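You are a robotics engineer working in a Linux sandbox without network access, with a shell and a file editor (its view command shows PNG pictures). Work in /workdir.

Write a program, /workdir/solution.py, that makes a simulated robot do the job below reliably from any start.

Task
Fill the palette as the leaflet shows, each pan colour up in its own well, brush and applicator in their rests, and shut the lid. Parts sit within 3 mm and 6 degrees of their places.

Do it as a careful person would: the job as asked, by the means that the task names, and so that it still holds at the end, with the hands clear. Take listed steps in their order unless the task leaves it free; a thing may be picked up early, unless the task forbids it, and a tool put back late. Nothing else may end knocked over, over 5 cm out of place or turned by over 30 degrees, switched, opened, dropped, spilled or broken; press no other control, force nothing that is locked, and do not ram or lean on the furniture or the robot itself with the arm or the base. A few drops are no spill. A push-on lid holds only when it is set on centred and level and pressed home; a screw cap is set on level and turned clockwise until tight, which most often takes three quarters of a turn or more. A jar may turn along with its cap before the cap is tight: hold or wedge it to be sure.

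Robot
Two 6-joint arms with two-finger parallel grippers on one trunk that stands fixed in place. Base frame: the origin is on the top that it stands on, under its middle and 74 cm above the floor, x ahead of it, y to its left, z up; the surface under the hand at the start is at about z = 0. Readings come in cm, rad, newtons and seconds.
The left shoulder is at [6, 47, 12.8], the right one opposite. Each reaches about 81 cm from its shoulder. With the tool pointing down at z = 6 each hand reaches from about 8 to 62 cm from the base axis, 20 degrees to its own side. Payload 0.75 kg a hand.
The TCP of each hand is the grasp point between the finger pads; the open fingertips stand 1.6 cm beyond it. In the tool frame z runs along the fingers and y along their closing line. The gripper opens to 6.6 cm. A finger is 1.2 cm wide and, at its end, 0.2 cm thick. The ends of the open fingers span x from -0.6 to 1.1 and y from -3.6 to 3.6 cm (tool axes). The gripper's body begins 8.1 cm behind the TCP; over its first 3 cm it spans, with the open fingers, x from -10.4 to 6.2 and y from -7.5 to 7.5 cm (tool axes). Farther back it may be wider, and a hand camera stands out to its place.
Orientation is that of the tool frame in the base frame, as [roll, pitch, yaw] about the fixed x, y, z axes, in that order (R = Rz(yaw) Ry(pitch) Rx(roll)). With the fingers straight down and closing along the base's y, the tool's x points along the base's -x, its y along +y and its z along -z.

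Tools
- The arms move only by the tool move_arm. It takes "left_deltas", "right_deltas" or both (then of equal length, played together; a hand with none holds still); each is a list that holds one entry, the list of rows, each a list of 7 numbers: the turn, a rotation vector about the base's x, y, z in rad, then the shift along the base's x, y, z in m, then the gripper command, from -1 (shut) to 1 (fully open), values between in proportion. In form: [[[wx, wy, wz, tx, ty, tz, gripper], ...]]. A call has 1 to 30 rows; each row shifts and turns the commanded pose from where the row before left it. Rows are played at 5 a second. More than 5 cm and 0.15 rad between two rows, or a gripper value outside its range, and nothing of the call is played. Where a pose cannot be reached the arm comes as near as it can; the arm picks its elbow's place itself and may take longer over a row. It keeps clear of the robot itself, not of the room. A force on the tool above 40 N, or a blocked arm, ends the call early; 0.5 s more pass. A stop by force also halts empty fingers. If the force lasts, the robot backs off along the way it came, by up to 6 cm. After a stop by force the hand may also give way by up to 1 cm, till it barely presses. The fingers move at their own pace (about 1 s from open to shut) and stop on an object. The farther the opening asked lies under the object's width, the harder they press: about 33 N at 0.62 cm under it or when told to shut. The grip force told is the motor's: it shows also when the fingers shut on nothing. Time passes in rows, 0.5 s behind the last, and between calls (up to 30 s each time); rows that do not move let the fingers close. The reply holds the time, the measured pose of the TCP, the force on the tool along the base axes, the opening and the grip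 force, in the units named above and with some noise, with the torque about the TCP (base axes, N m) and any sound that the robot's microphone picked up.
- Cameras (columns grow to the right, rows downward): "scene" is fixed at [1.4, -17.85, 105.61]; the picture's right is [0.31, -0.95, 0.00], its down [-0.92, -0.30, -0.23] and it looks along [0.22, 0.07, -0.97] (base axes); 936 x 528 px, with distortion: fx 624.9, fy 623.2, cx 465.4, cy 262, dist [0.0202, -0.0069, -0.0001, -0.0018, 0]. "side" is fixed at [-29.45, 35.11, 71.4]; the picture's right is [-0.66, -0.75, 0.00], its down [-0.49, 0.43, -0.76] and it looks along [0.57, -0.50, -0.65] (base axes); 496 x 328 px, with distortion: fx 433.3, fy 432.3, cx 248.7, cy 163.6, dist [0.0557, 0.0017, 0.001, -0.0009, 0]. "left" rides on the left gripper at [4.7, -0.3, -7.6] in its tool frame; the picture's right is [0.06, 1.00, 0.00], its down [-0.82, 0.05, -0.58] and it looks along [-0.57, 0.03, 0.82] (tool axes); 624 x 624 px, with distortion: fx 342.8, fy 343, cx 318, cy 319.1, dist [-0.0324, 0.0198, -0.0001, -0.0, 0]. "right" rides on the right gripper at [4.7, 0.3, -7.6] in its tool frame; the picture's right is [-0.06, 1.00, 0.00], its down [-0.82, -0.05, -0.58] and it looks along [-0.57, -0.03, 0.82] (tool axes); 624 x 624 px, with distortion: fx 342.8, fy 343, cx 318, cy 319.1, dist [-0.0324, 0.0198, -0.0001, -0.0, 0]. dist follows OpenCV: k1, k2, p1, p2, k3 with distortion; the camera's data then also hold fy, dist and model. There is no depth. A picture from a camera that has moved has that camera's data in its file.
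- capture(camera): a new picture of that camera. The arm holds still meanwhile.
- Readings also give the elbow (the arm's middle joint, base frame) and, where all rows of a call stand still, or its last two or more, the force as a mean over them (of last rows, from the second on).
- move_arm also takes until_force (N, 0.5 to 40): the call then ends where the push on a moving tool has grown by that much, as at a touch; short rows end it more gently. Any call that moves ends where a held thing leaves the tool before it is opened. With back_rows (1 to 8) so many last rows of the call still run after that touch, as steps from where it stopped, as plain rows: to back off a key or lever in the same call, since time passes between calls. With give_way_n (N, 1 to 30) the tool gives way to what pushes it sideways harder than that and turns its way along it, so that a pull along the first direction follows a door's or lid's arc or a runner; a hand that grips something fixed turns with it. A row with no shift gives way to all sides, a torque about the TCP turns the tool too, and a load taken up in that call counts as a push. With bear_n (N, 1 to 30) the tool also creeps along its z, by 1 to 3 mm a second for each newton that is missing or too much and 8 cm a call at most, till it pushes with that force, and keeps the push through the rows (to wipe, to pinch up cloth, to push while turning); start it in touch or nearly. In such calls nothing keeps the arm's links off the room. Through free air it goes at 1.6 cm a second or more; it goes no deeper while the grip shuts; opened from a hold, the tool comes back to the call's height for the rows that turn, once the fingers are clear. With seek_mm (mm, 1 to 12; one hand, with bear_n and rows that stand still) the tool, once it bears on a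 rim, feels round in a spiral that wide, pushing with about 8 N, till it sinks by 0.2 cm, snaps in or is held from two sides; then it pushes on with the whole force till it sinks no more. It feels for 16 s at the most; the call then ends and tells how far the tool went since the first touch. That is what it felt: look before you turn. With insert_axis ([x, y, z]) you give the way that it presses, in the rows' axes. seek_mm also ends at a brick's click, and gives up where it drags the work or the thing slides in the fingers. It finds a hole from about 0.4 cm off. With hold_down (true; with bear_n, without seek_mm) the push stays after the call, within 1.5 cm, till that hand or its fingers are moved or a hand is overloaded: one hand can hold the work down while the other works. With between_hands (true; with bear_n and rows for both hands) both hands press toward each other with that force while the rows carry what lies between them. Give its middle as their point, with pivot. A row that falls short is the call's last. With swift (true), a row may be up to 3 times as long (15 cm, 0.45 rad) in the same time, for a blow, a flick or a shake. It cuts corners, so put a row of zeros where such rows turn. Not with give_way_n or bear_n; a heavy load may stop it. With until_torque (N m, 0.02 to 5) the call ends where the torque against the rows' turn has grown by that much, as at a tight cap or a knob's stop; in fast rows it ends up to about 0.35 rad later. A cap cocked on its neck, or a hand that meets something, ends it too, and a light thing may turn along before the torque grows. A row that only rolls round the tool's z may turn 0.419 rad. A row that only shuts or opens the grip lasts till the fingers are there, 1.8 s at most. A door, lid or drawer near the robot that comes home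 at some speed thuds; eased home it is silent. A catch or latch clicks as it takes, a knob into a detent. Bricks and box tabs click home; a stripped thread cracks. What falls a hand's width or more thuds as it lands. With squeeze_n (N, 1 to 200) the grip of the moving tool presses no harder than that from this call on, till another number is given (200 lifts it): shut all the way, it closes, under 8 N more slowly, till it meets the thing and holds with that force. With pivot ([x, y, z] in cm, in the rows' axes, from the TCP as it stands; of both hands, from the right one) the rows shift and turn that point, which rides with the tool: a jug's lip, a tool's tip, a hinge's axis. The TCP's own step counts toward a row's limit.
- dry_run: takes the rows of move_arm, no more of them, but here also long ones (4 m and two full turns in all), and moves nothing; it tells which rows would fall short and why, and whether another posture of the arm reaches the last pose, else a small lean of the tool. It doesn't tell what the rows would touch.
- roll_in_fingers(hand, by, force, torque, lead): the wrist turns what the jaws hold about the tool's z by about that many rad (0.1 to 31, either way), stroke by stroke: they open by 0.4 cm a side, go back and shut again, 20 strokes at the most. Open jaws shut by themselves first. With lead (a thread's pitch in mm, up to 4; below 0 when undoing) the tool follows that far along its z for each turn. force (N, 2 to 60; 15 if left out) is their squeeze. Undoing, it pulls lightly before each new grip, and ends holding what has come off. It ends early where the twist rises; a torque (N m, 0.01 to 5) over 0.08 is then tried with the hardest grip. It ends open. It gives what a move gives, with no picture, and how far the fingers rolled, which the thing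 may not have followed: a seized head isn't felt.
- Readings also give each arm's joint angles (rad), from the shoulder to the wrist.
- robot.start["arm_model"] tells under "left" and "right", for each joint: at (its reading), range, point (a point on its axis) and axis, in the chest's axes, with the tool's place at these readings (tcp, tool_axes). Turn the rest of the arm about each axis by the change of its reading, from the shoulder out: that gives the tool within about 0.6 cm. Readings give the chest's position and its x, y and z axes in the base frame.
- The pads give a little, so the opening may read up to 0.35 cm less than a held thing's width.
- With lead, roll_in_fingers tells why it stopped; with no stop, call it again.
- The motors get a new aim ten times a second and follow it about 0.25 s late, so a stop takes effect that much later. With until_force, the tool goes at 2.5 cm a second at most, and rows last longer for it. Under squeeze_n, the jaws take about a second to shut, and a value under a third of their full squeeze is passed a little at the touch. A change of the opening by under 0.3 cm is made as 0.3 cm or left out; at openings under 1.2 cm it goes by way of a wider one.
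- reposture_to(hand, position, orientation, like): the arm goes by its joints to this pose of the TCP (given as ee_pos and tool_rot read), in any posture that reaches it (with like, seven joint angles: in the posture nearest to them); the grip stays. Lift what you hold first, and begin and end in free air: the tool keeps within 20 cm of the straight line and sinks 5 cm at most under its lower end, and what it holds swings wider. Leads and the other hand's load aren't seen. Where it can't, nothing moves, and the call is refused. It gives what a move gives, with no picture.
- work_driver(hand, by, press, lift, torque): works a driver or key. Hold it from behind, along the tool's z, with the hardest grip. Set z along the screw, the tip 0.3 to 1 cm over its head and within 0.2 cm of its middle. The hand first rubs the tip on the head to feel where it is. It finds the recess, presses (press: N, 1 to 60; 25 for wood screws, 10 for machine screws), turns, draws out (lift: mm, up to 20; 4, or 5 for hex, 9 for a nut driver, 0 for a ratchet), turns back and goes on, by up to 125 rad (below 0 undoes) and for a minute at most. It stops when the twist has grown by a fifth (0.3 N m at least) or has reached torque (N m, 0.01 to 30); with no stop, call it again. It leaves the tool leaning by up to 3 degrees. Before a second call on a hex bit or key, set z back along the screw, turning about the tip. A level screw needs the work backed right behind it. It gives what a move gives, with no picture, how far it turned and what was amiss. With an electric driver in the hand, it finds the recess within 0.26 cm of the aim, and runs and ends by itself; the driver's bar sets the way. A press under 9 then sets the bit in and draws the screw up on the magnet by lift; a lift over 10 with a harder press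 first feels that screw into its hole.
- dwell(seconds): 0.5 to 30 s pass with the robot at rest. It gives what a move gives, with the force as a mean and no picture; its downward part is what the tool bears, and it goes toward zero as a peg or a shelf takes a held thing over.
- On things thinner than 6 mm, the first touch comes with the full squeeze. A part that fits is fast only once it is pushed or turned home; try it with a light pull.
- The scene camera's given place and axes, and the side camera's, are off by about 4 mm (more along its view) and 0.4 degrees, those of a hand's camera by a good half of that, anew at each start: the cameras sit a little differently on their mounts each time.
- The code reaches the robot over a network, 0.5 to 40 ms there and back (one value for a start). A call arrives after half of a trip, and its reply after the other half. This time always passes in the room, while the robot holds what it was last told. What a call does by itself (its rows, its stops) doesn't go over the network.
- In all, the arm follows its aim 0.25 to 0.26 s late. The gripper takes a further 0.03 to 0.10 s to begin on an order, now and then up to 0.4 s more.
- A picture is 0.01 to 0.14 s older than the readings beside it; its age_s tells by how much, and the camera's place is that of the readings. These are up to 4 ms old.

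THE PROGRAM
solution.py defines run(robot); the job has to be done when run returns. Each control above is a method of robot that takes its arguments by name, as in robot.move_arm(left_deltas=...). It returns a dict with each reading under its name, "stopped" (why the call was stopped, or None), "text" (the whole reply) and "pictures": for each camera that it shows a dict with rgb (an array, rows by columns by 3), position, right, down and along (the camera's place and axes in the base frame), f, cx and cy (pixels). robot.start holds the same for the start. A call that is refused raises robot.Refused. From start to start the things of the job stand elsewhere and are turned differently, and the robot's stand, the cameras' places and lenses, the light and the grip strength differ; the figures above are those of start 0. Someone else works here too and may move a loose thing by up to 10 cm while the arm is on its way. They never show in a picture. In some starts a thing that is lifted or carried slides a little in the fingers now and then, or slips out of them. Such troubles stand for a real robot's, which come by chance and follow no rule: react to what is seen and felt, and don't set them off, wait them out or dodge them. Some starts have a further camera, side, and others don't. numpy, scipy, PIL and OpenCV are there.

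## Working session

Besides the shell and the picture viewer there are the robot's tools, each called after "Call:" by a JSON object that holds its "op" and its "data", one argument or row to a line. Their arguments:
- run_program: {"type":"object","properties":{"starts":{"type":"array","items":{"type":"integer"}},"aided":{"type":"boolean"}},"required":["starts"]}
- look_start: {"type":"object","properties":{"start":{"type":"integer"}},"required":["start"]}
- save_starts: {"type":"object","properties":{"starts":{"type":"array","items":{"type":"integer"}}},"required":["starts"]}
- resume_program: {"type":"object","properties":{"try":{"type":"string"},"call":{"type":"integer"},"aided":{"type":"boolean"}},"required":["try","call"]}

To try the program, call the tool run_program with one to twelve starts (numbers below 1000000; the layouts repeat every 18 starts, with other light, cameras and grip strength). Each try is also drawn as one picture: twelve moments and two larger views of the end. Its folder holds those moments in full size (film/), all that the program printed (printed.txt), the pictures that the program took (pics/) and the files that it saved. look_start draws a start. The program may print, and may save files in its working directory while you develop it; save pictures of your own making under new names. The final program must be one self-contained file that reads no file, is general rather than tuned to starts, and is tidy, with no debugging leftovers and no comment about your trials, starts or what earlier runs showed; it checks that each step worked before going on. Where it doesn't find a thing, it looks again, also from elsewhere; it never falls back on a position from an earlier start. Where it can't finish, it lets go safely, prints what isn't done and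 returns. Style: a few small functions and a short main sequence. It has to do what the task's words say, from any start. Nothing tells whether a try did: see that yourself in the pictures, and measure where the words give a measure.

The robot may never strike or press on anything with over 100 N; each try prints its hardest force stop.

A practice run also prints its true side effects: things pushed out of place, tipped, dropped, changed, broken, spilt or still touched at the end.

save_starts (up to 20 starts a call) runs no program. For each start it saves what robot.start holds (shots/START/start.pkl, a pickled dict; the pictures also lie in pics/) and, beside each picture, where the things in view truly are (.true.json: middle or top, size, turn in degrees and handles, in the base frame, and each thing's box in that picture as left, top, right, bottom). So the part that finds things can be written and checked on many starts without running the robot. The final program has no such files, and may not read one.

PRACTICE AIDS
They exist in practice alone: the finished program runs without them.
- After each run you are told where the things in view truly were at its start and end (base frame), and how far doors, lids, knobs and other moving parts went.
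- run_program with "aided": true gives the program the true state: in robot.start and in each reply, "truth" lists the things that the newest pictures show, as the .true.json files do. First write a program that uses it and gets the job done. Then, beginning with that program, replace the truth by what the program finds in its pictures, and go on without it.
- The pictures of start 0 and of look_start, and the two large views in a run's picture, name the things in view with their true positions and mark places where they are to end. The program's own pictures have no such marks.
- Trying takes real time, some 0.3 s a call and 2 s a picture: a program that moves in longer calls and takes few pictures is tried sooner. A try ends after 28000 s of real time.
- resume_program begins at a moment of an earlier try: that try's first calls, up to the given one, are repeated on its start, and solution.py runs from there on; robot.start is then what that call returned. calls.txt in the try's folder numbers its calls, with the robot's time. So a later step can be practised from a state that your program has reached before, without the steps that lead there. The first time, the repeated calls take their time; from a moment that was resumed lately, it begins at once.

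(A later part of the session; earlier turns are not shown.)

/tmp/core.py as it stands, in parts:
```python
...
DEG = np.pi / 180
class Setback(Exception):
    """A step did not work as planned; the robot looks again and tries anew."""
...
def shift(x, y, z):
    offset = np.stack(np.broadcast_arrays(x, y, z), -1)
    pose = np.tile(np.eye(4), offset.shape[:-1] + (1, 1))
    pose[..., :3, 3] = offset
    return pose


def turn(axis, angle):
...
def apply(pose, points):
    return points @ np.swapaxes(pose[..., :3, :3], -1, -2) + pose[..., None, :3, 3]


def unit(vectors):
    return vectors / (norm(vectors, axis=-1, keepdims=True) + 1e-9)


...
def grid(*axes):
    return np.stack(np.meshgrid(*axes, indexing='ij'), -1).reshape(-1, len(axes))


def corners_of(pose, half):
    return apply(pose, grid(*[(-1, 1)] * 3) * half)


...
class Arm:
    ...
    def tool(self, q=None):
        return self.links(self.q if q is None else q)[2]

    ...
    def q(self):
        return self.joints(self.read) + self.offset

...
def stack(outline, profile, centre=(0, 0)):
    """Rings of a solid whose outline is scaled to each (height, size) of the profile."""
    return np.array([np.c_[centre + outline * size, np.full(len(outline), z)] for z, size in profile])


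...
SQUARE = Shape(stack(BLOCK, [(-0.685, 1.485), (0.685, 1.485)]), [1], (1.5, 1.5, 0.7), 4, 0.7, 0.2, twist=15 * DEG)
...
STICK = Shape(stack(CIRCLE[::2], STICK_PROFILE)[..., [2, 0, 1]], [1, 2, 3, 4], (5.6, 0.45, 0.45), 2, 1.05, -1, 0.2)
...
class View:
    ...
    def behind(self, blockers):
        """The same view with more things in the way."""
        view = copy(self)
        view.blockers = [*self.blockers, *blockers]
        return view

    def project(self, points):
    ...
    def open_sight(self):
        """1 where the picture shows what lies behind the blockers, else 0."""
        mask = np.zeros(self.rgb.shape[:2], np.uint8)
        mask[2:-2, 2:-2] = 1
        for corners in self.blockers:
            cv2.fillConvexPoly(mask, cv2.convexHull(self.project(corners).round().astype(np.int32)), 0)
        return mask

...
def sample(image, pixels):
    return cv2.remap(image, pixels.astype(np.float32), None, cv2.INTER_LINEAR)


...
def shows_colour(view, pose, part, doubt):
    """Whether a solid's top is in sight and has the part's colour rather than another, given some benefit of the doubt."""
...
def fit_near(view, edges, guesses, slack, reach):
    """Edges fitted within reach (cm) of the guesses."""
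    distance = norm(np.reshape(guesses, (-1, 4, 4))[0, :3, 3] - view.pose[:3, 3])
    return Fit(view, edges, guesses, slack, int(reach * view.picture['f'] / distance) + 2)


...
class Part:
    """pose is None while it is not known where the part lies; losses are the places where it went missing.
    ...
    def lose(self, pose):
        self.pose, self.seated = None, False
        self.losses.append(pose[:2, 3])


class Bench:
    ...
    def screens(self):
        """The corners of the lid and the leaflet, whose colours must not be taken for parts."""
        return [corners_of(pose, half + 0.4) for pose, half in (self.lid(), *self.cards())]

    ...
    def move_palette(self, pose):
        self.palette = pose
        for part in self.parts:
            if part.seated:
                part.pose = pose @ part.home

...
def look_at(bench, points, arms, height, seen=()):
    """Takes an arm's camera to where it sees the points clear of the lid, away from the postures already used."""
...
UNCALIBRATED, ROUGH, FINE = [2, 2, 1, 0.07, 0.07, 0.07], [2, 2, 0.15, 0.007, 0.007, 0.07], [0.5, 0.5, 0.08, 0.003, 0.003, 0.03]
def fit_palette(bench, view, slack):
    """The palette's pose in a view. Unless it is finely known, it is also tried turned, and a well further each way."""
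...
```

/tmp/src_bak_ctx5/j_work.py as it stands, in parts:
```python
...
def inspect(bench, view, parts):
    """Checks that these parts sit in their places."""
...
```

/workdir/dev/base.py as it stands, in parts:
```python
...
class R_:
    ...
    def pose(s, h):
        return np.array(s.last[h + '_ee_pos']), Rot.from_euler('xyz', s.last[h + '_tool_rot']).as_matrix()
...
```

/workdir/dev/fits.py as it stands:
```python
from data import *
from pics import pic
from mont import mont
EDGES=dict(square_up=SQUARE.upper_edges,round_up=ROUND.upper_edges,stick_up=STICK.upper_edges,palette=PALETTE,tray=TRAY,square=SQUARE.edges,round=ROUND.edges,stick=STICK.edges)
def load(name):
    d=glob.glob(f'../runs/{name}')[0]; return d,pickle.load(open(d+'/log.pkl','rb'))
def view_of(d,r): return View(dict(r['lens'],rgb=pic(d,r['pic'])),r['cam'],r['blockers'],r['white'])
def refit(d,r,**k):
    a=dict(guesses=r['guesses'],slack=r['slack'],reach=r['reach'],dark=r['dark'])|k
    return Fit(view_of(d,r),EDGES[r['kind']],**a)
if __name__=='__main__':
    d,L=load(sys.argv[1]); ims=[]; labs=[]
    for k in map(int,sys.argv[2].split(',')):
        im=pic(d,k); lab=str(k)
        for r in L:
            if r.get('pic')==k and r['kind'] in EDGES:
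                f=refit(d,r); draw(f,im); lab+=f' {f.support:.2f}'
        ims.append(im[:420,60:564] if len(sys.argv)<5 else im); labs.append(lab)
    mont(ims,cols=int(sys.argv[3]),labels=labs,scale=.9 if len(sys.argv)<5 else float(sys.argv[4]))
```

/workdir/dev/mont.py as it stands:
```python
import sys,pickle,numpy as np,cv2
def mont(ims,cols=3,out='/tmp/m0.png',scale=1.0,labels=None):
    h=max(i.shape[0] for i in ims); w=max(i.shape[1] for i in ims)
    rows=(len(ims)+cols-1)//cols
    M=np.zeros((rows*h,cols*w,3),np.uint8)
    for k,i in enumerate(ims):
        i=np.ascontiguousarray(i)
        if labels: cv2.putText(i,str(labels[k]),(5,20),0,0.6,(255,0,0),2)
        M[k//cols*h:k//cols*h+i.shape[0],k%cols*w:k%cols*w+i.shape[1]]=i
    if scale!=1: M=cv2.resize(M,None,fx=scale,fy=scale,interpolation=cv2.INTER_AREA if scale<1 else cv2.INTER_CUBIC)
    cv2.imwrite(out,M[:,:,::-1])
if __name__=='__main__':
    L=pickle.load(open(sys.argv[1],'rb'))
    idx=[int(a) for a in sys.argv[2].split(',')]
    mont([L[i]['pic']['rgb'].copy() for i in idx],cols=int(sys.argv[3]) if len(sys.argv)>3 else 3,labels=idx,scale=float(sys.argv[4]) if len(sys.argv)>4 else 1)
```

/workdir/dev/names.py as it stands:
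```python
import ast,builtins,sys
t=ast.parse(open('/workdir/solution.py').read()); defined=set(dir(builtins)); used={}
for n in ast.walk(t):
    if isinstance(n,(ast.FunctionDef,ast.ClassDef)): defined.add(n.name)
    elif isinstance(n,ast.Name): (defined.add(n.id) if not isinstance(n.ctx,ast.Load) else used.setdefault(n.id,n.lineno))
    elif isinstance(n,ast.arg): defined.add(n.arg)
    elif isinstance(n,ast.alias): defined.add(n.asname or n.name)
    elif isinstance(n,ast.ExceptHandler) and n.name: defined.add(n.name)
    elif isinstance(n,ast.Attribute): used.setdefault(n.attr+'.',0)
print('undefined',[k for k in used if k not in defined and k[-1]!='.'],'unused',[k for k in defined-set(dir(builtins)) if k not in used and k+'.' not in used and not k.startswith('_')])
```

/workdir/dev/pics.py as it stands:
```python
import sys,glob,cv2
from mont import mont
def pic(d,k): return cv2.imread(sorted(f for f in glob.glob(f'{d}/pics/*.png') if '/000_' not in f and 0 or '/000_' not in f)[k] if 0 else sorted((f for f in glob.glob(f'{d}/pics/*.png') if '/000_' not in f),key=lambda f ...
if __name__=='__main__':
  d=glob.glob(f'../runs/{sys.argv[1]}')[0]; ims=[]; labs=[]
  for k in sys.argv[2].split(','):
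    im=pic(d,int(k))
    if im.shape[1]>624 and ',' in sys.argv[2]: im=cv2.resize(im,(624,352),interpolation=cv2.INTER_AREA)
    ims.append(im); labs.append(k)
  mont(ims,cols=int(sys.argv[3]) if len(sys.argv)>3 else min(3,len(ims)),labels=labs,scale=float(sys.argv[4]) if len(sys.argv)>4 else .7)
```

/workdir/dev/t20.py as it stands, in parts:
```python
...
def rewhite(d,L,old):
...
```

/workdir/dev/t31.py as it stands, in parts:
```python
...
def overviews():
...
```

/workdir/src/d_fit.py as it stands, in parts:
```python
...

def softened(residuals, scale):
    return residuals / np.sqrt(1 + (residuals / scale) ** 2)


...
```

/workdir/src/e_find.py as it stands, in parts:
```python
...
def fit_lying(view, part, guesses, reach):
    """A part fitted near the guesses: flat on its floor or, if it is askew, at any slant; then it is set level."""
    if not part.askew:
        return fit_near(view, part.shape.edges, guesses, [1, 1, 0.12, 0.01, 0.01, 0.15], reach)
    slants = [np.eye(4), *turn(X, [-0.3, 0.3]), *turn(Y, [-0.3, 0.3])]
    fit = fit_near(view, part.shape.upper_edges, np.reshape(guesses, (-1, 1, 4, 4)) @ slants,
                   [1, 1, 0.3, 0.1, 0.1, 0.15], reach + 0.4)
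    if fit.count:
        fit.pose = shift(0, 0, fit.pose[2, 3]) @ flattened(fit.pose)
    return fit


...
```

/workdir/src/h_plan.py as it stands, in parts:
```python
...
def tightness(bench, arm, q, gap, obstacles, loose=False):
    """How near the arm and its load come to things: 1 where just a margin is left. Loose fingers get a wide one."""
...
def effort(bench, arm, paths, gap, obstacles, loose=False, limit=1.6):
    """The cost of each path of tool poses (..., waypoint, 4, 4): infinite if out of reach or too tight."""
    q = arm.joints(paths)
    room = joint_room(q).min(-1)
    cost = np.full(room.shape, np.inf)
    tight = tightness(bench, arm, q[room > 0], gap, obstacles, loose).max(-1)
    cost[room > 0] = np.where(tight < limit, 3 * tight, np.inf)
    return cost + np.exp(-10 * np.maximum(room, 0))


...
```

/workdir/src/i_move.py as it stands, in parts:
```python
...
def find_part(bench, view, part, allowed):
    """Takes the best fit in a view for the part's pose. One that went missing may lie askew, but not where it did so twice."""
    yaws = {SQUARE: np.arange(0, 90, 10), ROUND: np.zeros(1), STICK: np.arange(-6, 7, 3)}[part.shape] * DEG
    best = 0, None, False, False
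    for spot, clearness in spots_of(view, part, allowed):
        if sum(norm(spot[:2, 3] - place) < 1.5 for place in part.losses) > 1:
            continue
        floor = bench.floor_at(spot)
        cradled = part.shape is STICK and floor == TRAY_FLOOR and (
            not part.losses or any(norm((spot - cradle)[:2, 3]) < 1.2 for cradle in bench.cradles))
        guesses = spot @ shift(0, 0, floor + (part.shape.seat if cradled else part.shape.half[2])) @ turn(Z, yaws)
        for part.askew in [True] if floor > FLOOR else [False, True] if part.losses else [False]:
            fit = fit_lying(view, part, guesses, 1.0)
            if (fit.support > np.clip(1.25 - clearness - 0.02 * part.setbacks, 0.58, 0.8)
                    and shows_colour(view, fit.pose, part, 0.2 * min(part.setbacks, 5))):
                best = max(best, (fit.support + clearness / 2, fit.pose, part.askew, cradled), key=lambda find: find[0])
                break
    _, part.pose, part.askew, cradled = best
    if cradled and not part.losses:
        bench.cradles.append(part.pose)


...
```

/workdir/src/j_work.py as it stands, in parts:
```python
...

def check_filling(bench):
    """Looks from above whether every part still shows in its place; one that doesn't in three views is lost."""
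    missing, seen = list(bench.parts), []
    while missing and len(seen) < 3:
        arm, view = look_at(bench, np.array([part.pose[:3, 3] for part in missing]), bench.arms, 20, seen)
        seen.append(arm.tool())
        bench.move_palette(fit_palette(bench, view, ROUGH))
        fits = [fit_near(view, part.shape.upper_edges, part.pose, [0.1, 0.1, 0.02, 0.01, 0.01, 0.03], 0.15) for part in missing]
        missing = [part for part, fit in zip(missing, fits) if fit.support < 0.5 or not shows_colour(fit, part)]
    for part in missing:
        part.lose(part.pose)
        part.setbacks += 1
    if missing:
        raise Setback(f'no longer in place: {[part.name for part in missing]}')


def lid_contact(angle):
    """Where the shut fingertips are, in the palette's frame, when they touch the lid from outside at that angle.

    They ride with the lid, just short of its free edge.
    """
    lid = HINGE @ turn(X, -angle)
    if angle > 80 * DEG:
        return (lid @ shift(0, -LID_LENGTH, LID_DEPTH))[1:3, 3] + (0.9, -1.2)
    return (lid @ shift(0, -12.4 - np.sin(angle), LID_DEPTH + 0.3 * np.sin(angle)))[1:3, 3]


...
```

```bash
cd /workdir; python - <<'EOF'
p='src/j_work.py'; s=open(p).read()
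a=s.index('def check_filling'); b=s.index('def lid_contact')
s=s[:a]+'''def inspect(bench):
    """For each part, up to three close views from different sides that show all of it, and its place in each."""
    sightings, seen = {part: [] for part in bench.parts}, []
    for _ in range(10):
        due = sorted((part for part in bench.parts if len(sightings[part]) < 3), key=lambda part: len(sightings[part]))
        if not due:
            break
        points = np.array([part.pose[:3, 3] for part in due])
        with suppress(Setback):
            arm, view = look_at(bench, points[norm(points - points[0], axis=1) < 12], bench.arms, 14, seen)
            seen.append(arm.tool())
            bench.move_palette(fit_palette(bench, view, ROUGH))
            mask = view.behind(bench.screens()).open_sight()
            for part in bench.parts:
                if sample(mask, view.project(corners_of(part.pose, part.shape.half))[None]).all():
                    sightings[part].append((view, part.pose))
    return sightings


def lies_level(part, sightings):
    """Whether, in all views together, a pan's top edges fit better level in its well than cocked on a wall."""
    top, near = part.shape.edges[part.shape.edges[:, 0, 2] > 0.68], np.linspace(-0.12, 0.12, 9)
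    sides = turn(Z, np.arange(0, 360, 90 if part.shape is SQUARE else 30) * DEG)[:, None]
    cocked = sides @ shift(*grid(np.arange(0.05, 0.7, 0.03), near[1:-1], [0.3]).T) @ turn(Y, -12.3 * DEG)
    as_level, as_cocked = (sum(sharpness(view, top, place @ poses) for view, place in sightings).max()
                           for poses in (shift(*grid(near, near, [0]).T), cocked.reshape(-1, 4, 4)))
    return as_cocked < as_level * (1 + 0.015 * part.setbacks)


def check_filling(bench):
    """Checks that every part still shows in its place, and that no pan is cocked."""
    for part, sightings in inspect(bench).items():
        if not any(shows_colour(view, place, part, 1)
                   and fit_near(view, part.shape.upper_edges, place, [0.1, 0.1, 0.02, 0.01, 0.01, 0.03], 0.15).support > 0.5
                   for view, place in sightings):
            part.lose(part.pose)
        elif part.shape is not STICK and len(sightings) > 1 and not lies_level(part, sightings):
            part.seated, part.pose = False, shift(0, 0, 0.15) @ part.pose
        part.setbacks += not part.seated
    if not all(part.seated for part in bench.parts):
        raise Setback(f'not in place: {[part.name for part in bench.parts if not part.seated]}')


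'''+s[b:]
open(p,'w').write(s)
p='src/d_fit.py'; s=open(p).read()
s=s.replace('''def softened(''','''def sharpness(view, edges, poses):
    """How clearly a view shows these edges at each of the poses."""
    pixels, ahead = (view.project(apply(poses, edges[:, 0] + step * edges[:, 1])) for step in (0, 0.01))
    slopes = np.stack([sample(slope, pixels) for slope in np.moveaxis(view.slopes(0), -1, 0)], -1)
    across, along = (norm(slopes @ unit(way)[..., None], axis=(-2, -1))
                     for way in ((ahead - pixels) @ [[0, 1], [-1, 0]], ahead - pixels))
    return np.tanh(8 * np.maximum(across - along, 0)).mean(-1)


def softened(''')
open(p,'w').write(s)
p='src/h_plan.py'; s=open(p).read()
s=s.replace('''    tight = tightness(bench, arm, q[room > 0], gap, obstacles, loose).max(-1)
''','''    tight = np.concatenate([tightness(bench, arm, batch, gap, obstacles, loose).max(-1)
                            for batch in np.array_split(q[room > 0], room.size // 200 + 1)])
''')
open(p,'w').write(s)
EOF
python dev/names.py; cat /tmp/bash_jobs.1000/0bea341c277c/stdout | tail -n +15; grep -n -A400 "MOVE applicator" runs/025_start39/note.txt | grep -v -E "reach err|crept|circled|stirred" | cut -c1-170 | head -90
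```

```text
undefined [] unused []
181:p78   591s MOVE applicator left tilt -10 cost 9.6 [12. 18.] 2.9s
182-p79   601s    sight sup 0.76/84 [-0.57  0.02 -0.01]
183-p80   603s    sight sup 0.86/92 [-0.62 -0.06 -0.02]
186-p81   611s    load sup 0.85/84 [0.35 0.01 1.36] pitch -10.1 gap 0.81
188:p81   620s MOVE applicator right tilt 20 cost 4.2 home 0.0s
189-p82   630s    sight sup 0.83/88 [-1.02  0.11 -0.06]
190-p83   632s    sight sup 0.90/86 [-1.07  0.13 -0.12]
193-p84   644s    load sup 0.70/68 [ 0.64 -0.02  1.99] pitch 19.9 gap 0.67
194-p84   644s    palette sup 1.00/157 [ 0.    0.16 -0.01  0.28  0.05  0.18] mine [-2.26 -0.12  7.3 ] true [-2.3  -0.28  7.45] tilt 28 yaw -1
195-p85   646s    load sup 0.71/68 [ 0.62 -0.02  2.09] pitch 19.3 gap 0.67
196-p85   646s    palette sup 0.91/87 [-0.08 -0.03  0.03 -0.03  0.14  0.17] mine [-0.2   0.02  1.45] true [-0.31 -0.12  1.75] tilt 28 yaw 0
197-p85   651s    !! move_arm stopped in row 18 (right hand): the held thing left the tool; the commanded pose is now the measured one None
198-p85   651s    put SETBACK the right arm stopped: stopped in row 18 (right hand): the held thing left the tool; the commanded pose is now the measured one
199-p86   658s survey palette [25.21 -9.7 ] 13 lid 119
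200-p87   668s found ['gold', 'blue', 'applicator']
201:p87   668s MOVE applicator left tilt -40 cost inf home 0.0s
202-p88   674s survey palette [25.21 -9.7 ] 13 lid 119
203-p89   684s found ['gold', 'blue', 'applicator']
204:p89   684s MOVE applicator right tilt 0 cost 1.4 home 0.0s
205-p90   692s    sight sup 0.71/71 [-0.02  0.54  0.3 ]
206-p91   694s    sight sup 0.82/81 [-0.27  0.58  0.78]
209-p91   702s    pick SETBACK the fingers missed the applicator
210-p92   710s survey palette [25.21 -9.7 ] 13 lid 119
211-p93   720s found ['gold', 'blue']
212-p94   726s found ['gold', 'blue']
213-p95   733s found ['gold', 'blue']
214-p96   746s found ['gold', 'blue']
215-p97   755s found ['gold', 'blue']
216-p98   760s found ['gold', 'blue']
217-p99   768s found ['gold', 'blue']
218-p100   773s found ['gold', 'blue']
219-p101   782s found ['gold', 'blue']
220-p102   788s found ['gold', 'blue']
221-p103   792s found ['gold', 'blue']
222-p104   802s found ['gold', 'blue']
223-p105   807s found ['gold', 'blue']
224-p106   816s found ['gold', 'blue']
225-p107   822s found ['gold', 'blue']
226-p108   835s found ['gold', 'blue']
227-p109   840s found ['gold', 'blue']
228-p110   844s found ['gold', 'blue']
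229-p111   848s found ['gold', 'blue']
230-p112   860s found ['gold', 'blue']
231-p113   871s found ['gold', 'blue']
232-p113   871s    search SETBACK the applicator was not found
233-p114   874s survey palette [25.21 -9.7 ] 13 lid 119
235-p114   891s lid pushed 97 15.176437161258722
236-p114   891s MOVE gold left tilt -20 cost 12.2 [ 8. 14.] 2.4s
237-p115   899s    sight sup 1.00/36 [-0.66 -0.07 -0.11]
238-p116   901s    sight sup 1.00/36 [-0.68 -0.16 -0.13]
241-p117   910s    load sup 1.00/36 [0.1  0.01 1.79] pitch -20.1 gap 2.92
243-p117   919s MOVE gold right tilt -20 cost 7.3 home 0.1s
244-p118   928s    sight sup 1.00/36 [-0.92  0.15 -0.1 ]
245-p119   930s    sight sup 1.00/36 [-0.98  0.12 -0.14]
248-p120   941s    load sup 0.92/33 [ 0.31 -0.01  1.64] pitch -19.9 gap 2.92
249-p120   941s    palette sup 0.98/180 [ 0.04 -0.07 -0.11 -0.46 -0.02 -0.29] mine [-0.24 -2.06  7.03] true [-0.14 -2.07  7.1 ] tilt 1 yaw 0
250-p121   943s    load sup 0.83/30 [ 0.31 -0.02  1.63] pitch -19.9 gap 2.92
251-p121   943s    palette sup 0.89/71 [-0.08 -0.19 -0.   -0.   -0.03 -0.01] mine [-0.08  0.06  1.26] true [-0.   -0.15  1.4 ] tilt 1 yaw -1
254-p122   955s    palette sup 0.84/129 [-0.09  0.2   0.01 -0.03 -0.02  0.18]
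255-p122   955s    SEAT gold sup 1.00/36 True mine [ 0.02  0.05 -0.02] true [ 0.04  0.04 -0.  ] tilt 0 yaw 0 h 0.02
256-p122   957s MOVE blue left tilt -20 cost 12.8 [ 8. 14.] 2.5s
257-p123   968s    sight sup 1.00/36 [-0.69 -0.03 -0.12]
258-p124   970s    sight sup 1.00/36 [-0.72 -0.06 -0.13]
261-p125   979s    load sup 0.94/34 [0.34 0.01 1.83] pitch -20.0 gap 2.92
263-p125   988s MOVE blue right tilt -20 cost 6.7 home 0.1s
264-p126   998s    sight sup 1.00/36 [-0.89  0.08 -0.06]
265-p127  1000s    sight sup 1.00/36 [-0.98  0.06 -0.14]
268-p128  1010s    load sup 0.94/34 [ 0.58 -0.02  1.56] pitch -19.9 gap 2.93
269-p128  1010s    palette sup 0.95/172 [ 0.06  0.01 -0.06 -0.24 -0.39 -0.17] mine [ 0.2  -2.26  7.33] true [ 0.16 -2.35  7.4 ] tilt 1 yaw 0
270-p129  1013s    load sup 1.00/36 [ 0.57 -0.02  1.57] pitch -19.9 gap 2.93
271-p129  1013s    palette sup 0.84/89 [-0.06  0.04 -0.02  0.03  0.13 -0.04] mine [ 0.02 -0.03  1.41] true [ 0.05 -0.17  1.5 ] tilt 1 yaw 0
274-p130  1026s    palette sup 0.80/97 [-0.03 -0.07  0.01 -0.01  0.07 -0.06]
275-p130  1026s    SEAT blue sup 0.94/34 True mine [-0.    0.04 -0.01] true [ 0.09  0.03 -0.  ] tilt 0 yaw 0 h 0.08
276-p131  1030s found ['applicator']
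277:p131  1030s MOVE applicator right tilt 0 cost 1.7 home 0.0s
278-p132  1041s    sight sup 0.56/63 [-0.13  0.65 -0.16]
279-p133  1044s    sight_part SETBACK the applicator was no longer where it had been
280-p133  1044s    pick SETBACK the applicator was no longer where it had been
281-p134  1052s survey palette [25.08 -9.8 ] 13 lid 97
282-p135  1062s found []
283-p136  1068s found []
284-p137  1076s found []
285-p138  1083s found []
286-p139  1093s found []
287-p140  1099s found []
288-p141  1107s found []
289-p142  1113s found []
290-p143  1120s found []
291-p144  1124s found []
292-p145  1136s found []
```

```bash
cd /workdir; grep -A400 "^p145" runs/025_start39/note.txt | grep -v -E "reach err|crept|circled|stirred|found \[\]" | cut -c1-170 | head -40; dev/pd fits.py 025_start39 81,82,83,84,85,87,89,90,91,93,131,132 4 0.62
```

```text
p159  1232s    search SETBACK the applicator was not found
p160  1235s survey palette [25.08 -9.8 ] 13 lid 97
p161  1246s found ['applicator']
p161  1246s MOVE applicator right tilt 0 cost 1.7 home 0.0s
p162  1253s    sight sup 0.80/89 [-0.55  0.38 -0.11]
p163  1256s    sight sup 0.85/90 [-0.63  0.44 -0.11]
p164  1263s    load sup 0.75/73 [ 0.54 -0.02  1.27] pitch -0.2 gap 0.77
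p164  1263s    palette sup 1.00/106 [ 0.15 -0.03 -0.08  0.42  0.03  0.11] mine [ 0.04 -0.04  7.6 ] true [ 0.08 -0.21  7.55] tilt 24 yaw 0
p165  1266s    load sup 0.76/73 [ 0.54 -0.02  1.27] pitch -0.3 gap 0.77
p165  1266s    palette sup 0.97/83 [-0.01  0.03  0.04  0.07 -0.12  0.04] mine [-0.08 -0.19  1.32] true [-0.04 -0.29  1.35] tilt 24 yaw 0
p166  1278s    palette sup 0.99/137 [-0.03  0.    0.03  0.12 -0.05 -0.12]
p166  1278s    SEAT applicator sup 0.85/72 False mine [ 0.84  0.06 -0.06] true [ 0.22 -0.04 -0.05] tilt 27 yaw 0 h -0.05
p166  1280s    put SETBACK the applicator does not sit in its place
p167  1288s survey palette [25.19 -9.78] 13 lid 97
p167  1288s MOVE applicator right tilt 0 cost 1.5 home 0.0s
p168  1301s    sight sup 0.85/88 [-0.29  0.39 -0.06]
p169  1304s    sight sup 0.73/71 [-0.43  0.42  0.13]
p170  1312s    load sup 0.85/90 [ 0.26 -0.02  1.5 ] pitch -0.5 gap 0.79
p170  1312s    palette sup 1.00/108 [ 0.04 -0.03 -0.07 -0.14  0.06  0.01] mine [-0.03 -0.08  7.08] true [-0.04 -0.29  7.05] tilt 25 yaw 0
p171  1314s    load sup 0.81/82 [ 0.27 -0.02  1.47] pitch -0.2 gap 0.79
p171  1314s    palette sup 0.97/84 [-0.02  0.02  0.04  0.07 -0.11  0.01] mine [-0.11 -0.15  1.49] true [-0.04 -0.29  1.55] tilt 26 yaw 0
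p172  1326s    palette sup 0.99/137 [ 0.01  0.    0.03  0.11 -0.01 -0.01]
p172  1326s    SEAT applicator sup 0.77/85 True mine [-0.02  0.02 -0.  ] true [ 0.01 -0.09 -0.05] tilt 27 yaw 0 h -0.02
p173  1330s    palette sup 0.93/331 [ 0.08 -0.11  0.01  0.06  0.15 -0.05]
p174  1335s    palette sup 0.99/381 [-0.08  0.11 -0.   -0.04  0.1  -0.16]
p174  1335s filling ok
p174  1358s lid pushed 0 3.3487033008449845
p175  1363s survey palette [25.22 -9.79] 13 lid 0
p175  1363s end real 1583s
```

View /tmp/m0.png

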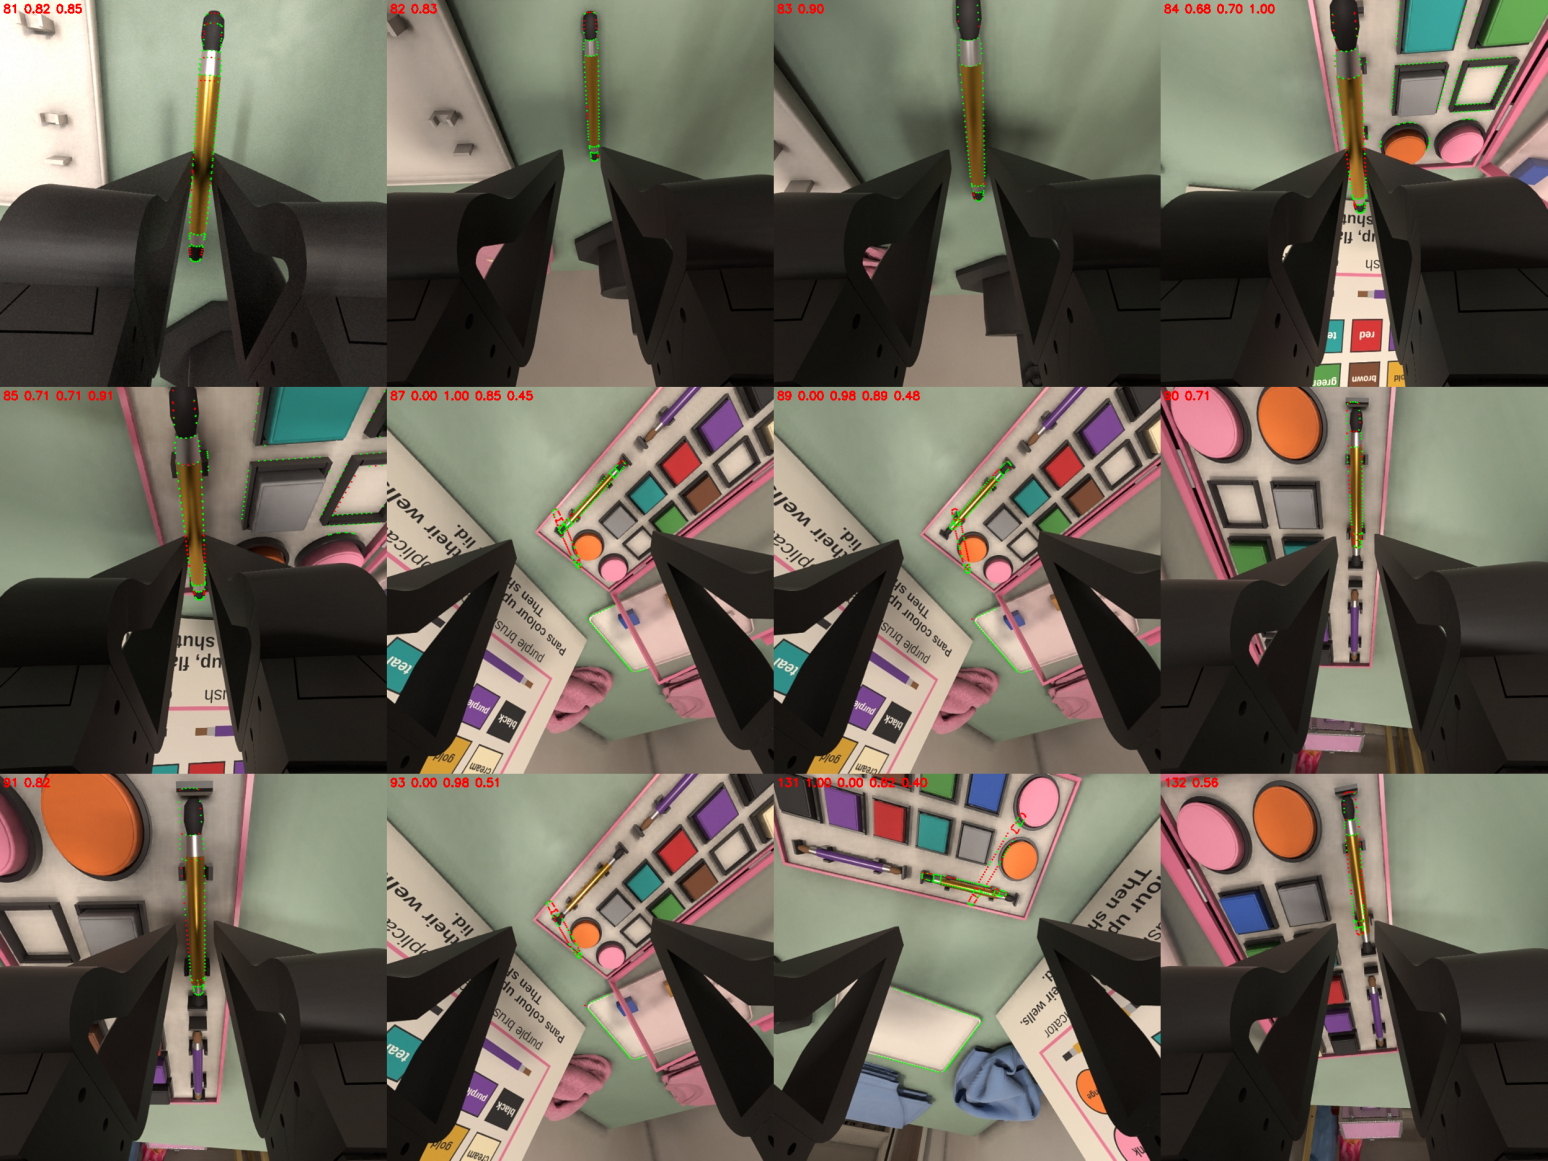

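```bash
cd /workdir; python - <<'EOF'
p='src/e_find.py'; s=open(p).read()
s=s.replace("[1, 1, 0.3, 0.1, 0.1, 0.15], reach + 0.4)","[1, 1, 0.05 if part.shape is STICK else 0.3, 0.1, 0.1, 0.15], reach + 0.4)")
open(p,'w').write(s)
p='src/j_work.py'; s=open(p).read()
s=s.replace("(1 + 0.015 * part.setbacks)","(1 + 0.007 * part.setbacks)")
open(p,'w').write(s)
EOF
cat /tmp/bash_jobs.1000/0bea341c277c/stdout | tail -n +15; ps aux | grep t20 | head -3
```

```text
023_start10  miss:15:cream | scene {}
023_start11  miss:8:brown | scene {'applicator': [10, 11, 12, 9]}
023_start12  | scene {}
023_start13  | scene {}
023_start6  | scene {}
023_start9  | scene {}
024_start11  miss:8:cream | scene {'applicator': [10, 11, 12, 9]}
024_start12  | scene {}
024_start13  | scene {}
024_start14  | scene {}
024_start16  | scene {'purple': [18, 15]}
024_start17  | scene {'applicator': [10, 9, 9, 12]}
024_start3  | scene {'cream': [52, 1, 33, 84], 'gold': [11, 10, 12]}
024_start8  | scene {}
025_start36  | scene {}
025_start37  | scene {}
025_start38  miss:10:cream miss:13:cream miss:15:cream miss:16:cream miss:25:cream miss:31:cream miss:40:cream miss:41:cream | scene {}
025_start39  miss:9:applicator | scene {'cream': [50, 1, 60, 59], 'gold': [10], 'blue': [], 'orange': []}
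025_start40  | scene {}
025_start41  miss:12:cream | scene {'cream': [47, 9, 80, 20], 'black': [], 'purple': [14], 'applicator': [9, 10, 0, 8]}
025_start42  | scene {}
Traceback (most recent call last):
  File "/workdir/dev/t20.py", line 28, in <module>
    d,L,b,rs,T=bench_of(run); out=''
               ~~~~~~~~^^^^^
  File "/workdir/dev/t20.py", line 17, in bench_of
    d,L=load(run); J=[g for g in sorted(glob.glob(d+'/pics/*.json')) if '/000_' not in g and 'true' not in g]
        ~~~~^^^^^
  File "/workdir/dev/fits.py", line 6, in load
    d=glob.glob(f'../runs/{name}')[0]; return d,pickle.load(open(d+'/log.pkl','rb'))
                                                            ~~~~^^^^^^^^^^^^^^^^^^^
FileNotFoundError: [Errno 2] No such file or directory: '../runs/025_start43/log.pkl'
agent     8027  0.0  0.0   4320  2636 ?        S    08:21   0:00 grep t20
```

```bash
cd /workdir; python - <<'EOF'
p='src/i_move.py'; s=open(p).read()
s=s.replace("np.clip(1.25 - clearness - 0.02 * part.setbacks, 0.58, 0.8)","max(min(1.25 - clearness, 0.8) - 0.03 * part.setbacks, 0.58)")
open(p,'w').write(s)
EOF
cat > dev/t36.py <<'EOF'
from t31 import *
import t20,time
for d,O,truth in overviews():
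    L=pickle.load(open(d+'/log.pkl','rb')); out=[]
    for r in O: r['view'].white=t20.rewhite(d,L,r['white'])
    for n,(o,tilt) in truth.items():
        part=Part(n); S=[]
        for r in O[4:]+O[:4]:
            P=r['palette']@r['homes'][n]; v=r['view']
            if (sample(r['m'],v.project(corners_of(P,part.shape.half))[None])>0).all(): S.append((v,P))
        S=S[:3]; t=time.time()
        col=[int(shows_colour(v,P,part,1)) for v,P in S]; sup=[round(float(fit_near(v,part.shape.upper_edges,P,[0.1, 0.1, 0.02, 0.01, 0.01, 0.03], 0.15).support),2) for v,P in S]
        print(d[8:],n,'COCKED' if tilt>5 or o[2]>.1 else '',lies_level(part,S),col,sup,f'{time.time()-t:.1f}s')
EOF
(dev/pd t20.py 025_start45 025_start46 025_start47 025_start51 026_start38 026_start46 | cut -c1-300 > /tmp/o1 &) ; dev/pd t36.py; sleep 45; cat /tmp/o1
```

```text
026_start36 cream  True [1, 1, 1] [0.93, 1.0, 0.95] 0.1s
026_start36 gold COCKED False [1, 1, 1] [0.86, 0.5, 0.7] 0.1s
026_start36 brown COCKED False [1, 1, 1] [1.0, 1.0, 0.85] 0.1s
026_start36 green  True [1, 1, 1] [1.0, 0.95, 0.97] 0.1s
026_start36 blue COCKED False [1, 1, 1] [0.5, 0.95, 1.0] 0.1s
026_start36 black COCKED False [1, 1, 1] [0.5, 0.95, 0.28] 0.1s
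026_start36 purple COCKED False [1, 1, 1] [0.95, 0.95, 0.45] 0.1s
026_start36 red  True [1, 1, 1] [1.0, 1.0, 0.95] 0.1s
026_start36 teal COCKED False [1, 1, 1] [0.35, 0.6, 0.97] 0.2s
026_start36 grey COCKED False [1, 1, 1] [0.85, 0.8, 0.9] 0.1s
026_start36 pink  True [1, 1, 1] [0.82, 1.0, 1.0] 0.2s
026_start36 orange  True [1, 1, 1] [1.0, 1.0, 1.0] 0.2s
026_start38 cream COCKED False [0, 1, 1] [0.66, 0.45, 0.55] 0.1s
026_start38 gold  True [1, 1, 1] [1.0, 1.0, 1.0] 0.1s
026_start38 brown COCKED False [1, 1, 1] [0.55, 0.95, 0.95] 0.1s
026_start38 green COCKED False [1, 1, 1] [0.9, 1.0, 0.95] 0.1s
026_start38 blue COCKED False [1, 1, 1] [0.95, 1.0, 0.6] 0.1s
026_start38 black COCKED False [1, 1, 1] [0.41, 0.83, 0.8] 0.1s
026_start38 purple COCKED False [1, 1, 1] [0.95, 0.83, 0.65] 0.1s
026_start38 red COCKED False [1, 1, 1] [0.85, 0.97, 0.25] 0.1s
026_start38 teal COCKED False [1, 1, 1] [0.9, 0.85, 0.9] 0.1s
026_start38 grey COCKED False [1, 1, 1] [0.95, 1.0, 0.95] 0.1s
026_start38 pink  True [1, 1, 1] [1.0, 1.0, 0.94] 0.2s
026_start38 orange  True [1, 1, 1] [0.91, 1.0, 0.97] 0.2s
026_start45 cream COCKED False [1, 1, 1] [0.5, 1.0, 0.7] 0.2s
026_start45 gold COCKED False [1, 1, 1] [0.9, 0.9, 0.93] 0.1s
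026_start45 brown COCKED False [1, 1, 1] [0.85, 0.5, 0.4] 0.1s
026_start45 green COCKED False [1, 1, 1] [0.75, 0.25, 0.9] 0.2s
026_start45 blue COCKED False [1, 1, 1] [0.45, 0.75, 0.55] 0.1s
026_start45 black  True [1, 1, 1] [1.0, 1.0, 1.0] 0.1s
026_start45 purple  True [1, 1, 1] [0.95, 0.9, 0.9] 0.1s
026_start45 red COCKED False [1, 1, 1] [0.9, 0.75, 0.8] 0.1s
026_start45 teal COCKED False [1, 1, 1] [0.5, 0.55, 0.5] 0.2s
026_start45 grey COCKED False [1, 1, 1] [0.55, 0.7, 0.75] 0.2s
026_start45 pink  True [1, 1, 1] [1.0, 0.97, 1.0] 0.2s
026_start45 orange  True [1, 1, 1] [1.0, 1.0, 0.91] 0.2s
026_start46 cream COCKED False [1, 1, 1] [0.55, 0.85, 0.65] 0.2s
026_start46 gold  True [1, 1, 1] [0.9, 0.95, 0.9] 0.1s
026_start46 brown  True [1, 1, 1] [1.0, 0.95, 0.76] 0.1s
026_start46 green  True [1, 1, 1] [1.0, 0.9, 1.0] 0.1s
026_start46 blue COCKED False [1, 1, 1] [0.5, 1.0, 0.66] 0.1s
026_start46 black  True [1, 1, 1] [1.0, 0.97, 0.9] 0.2s
026_start46 purple COCKED False [1, 1, 1] [1.0, 1.0, 0.85] 0.1s
026_start46 red  True [1, 1, 1] [1.0, 1.0, 0.95] 0.1s
026_start46 teal COCKED False [1, 1, 1] [0.55, 1.0, 1.0] 0.2s
026_start46 grey COCKED False [1, 1, 1] [0.7, 1.0, 0.95] 0.2s
026_start46 pink  True [1, 1, 1] [1.0, 1.0, 1.0] 0.2s
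026_start46 orange  True [1, 1, 1] [1.0, 1.0, 1.0] 0.2s
026_start47 cream COCKED False [1, 1, 0] [0.75, 1.0, 0.65] 0.2s
026_start47 gold  True [1, 1, 1] [1.0, 1.0, 1.0] 0.1s
026_start47 brown  True [1, 1, 1] [0.95, 0.72, 0.95] 0.1s
026_start47 green  True [1, 1, 1] [0.97, 0.97, 0.97] 0.1s
026_start47 blue COCKED False [1, 1, 1] [0.9, 0.76, 0.95] 0.2s
026_start47 black COCKED False [1, 1, 1] [0.95, 1.0, 0.66] 0.2s
026_start47 purple COCKED False [1, 1, 1] [0.9, 0.83, 0.97] 0.1s
026_start47 red  True [1, 1, 1] [1.0, 0.97, 1.0] 0.1s
026_start47 teal COCKED False [1, 1, 1] [0.94, 1.0, 0.93] 0.1s
026_start47 grey  True [1, 1, 1] [1.0, 1.0, 1.0] 0.1s
026_start47 pink  True [1, 1, 1] [1.0, 1.0, 1.0] 0.2s
026_start47 orange  True [1, 1, 1] [0.97, 0.97, 0.97] 0.2s
```

```bash
cd /workdir; cat /tmp/o1; python dev/names.py; dev/build; cp -r src /tmp/src_bak_ctx8a
```

```text
undefined [] unused []
1621 solution.py
```

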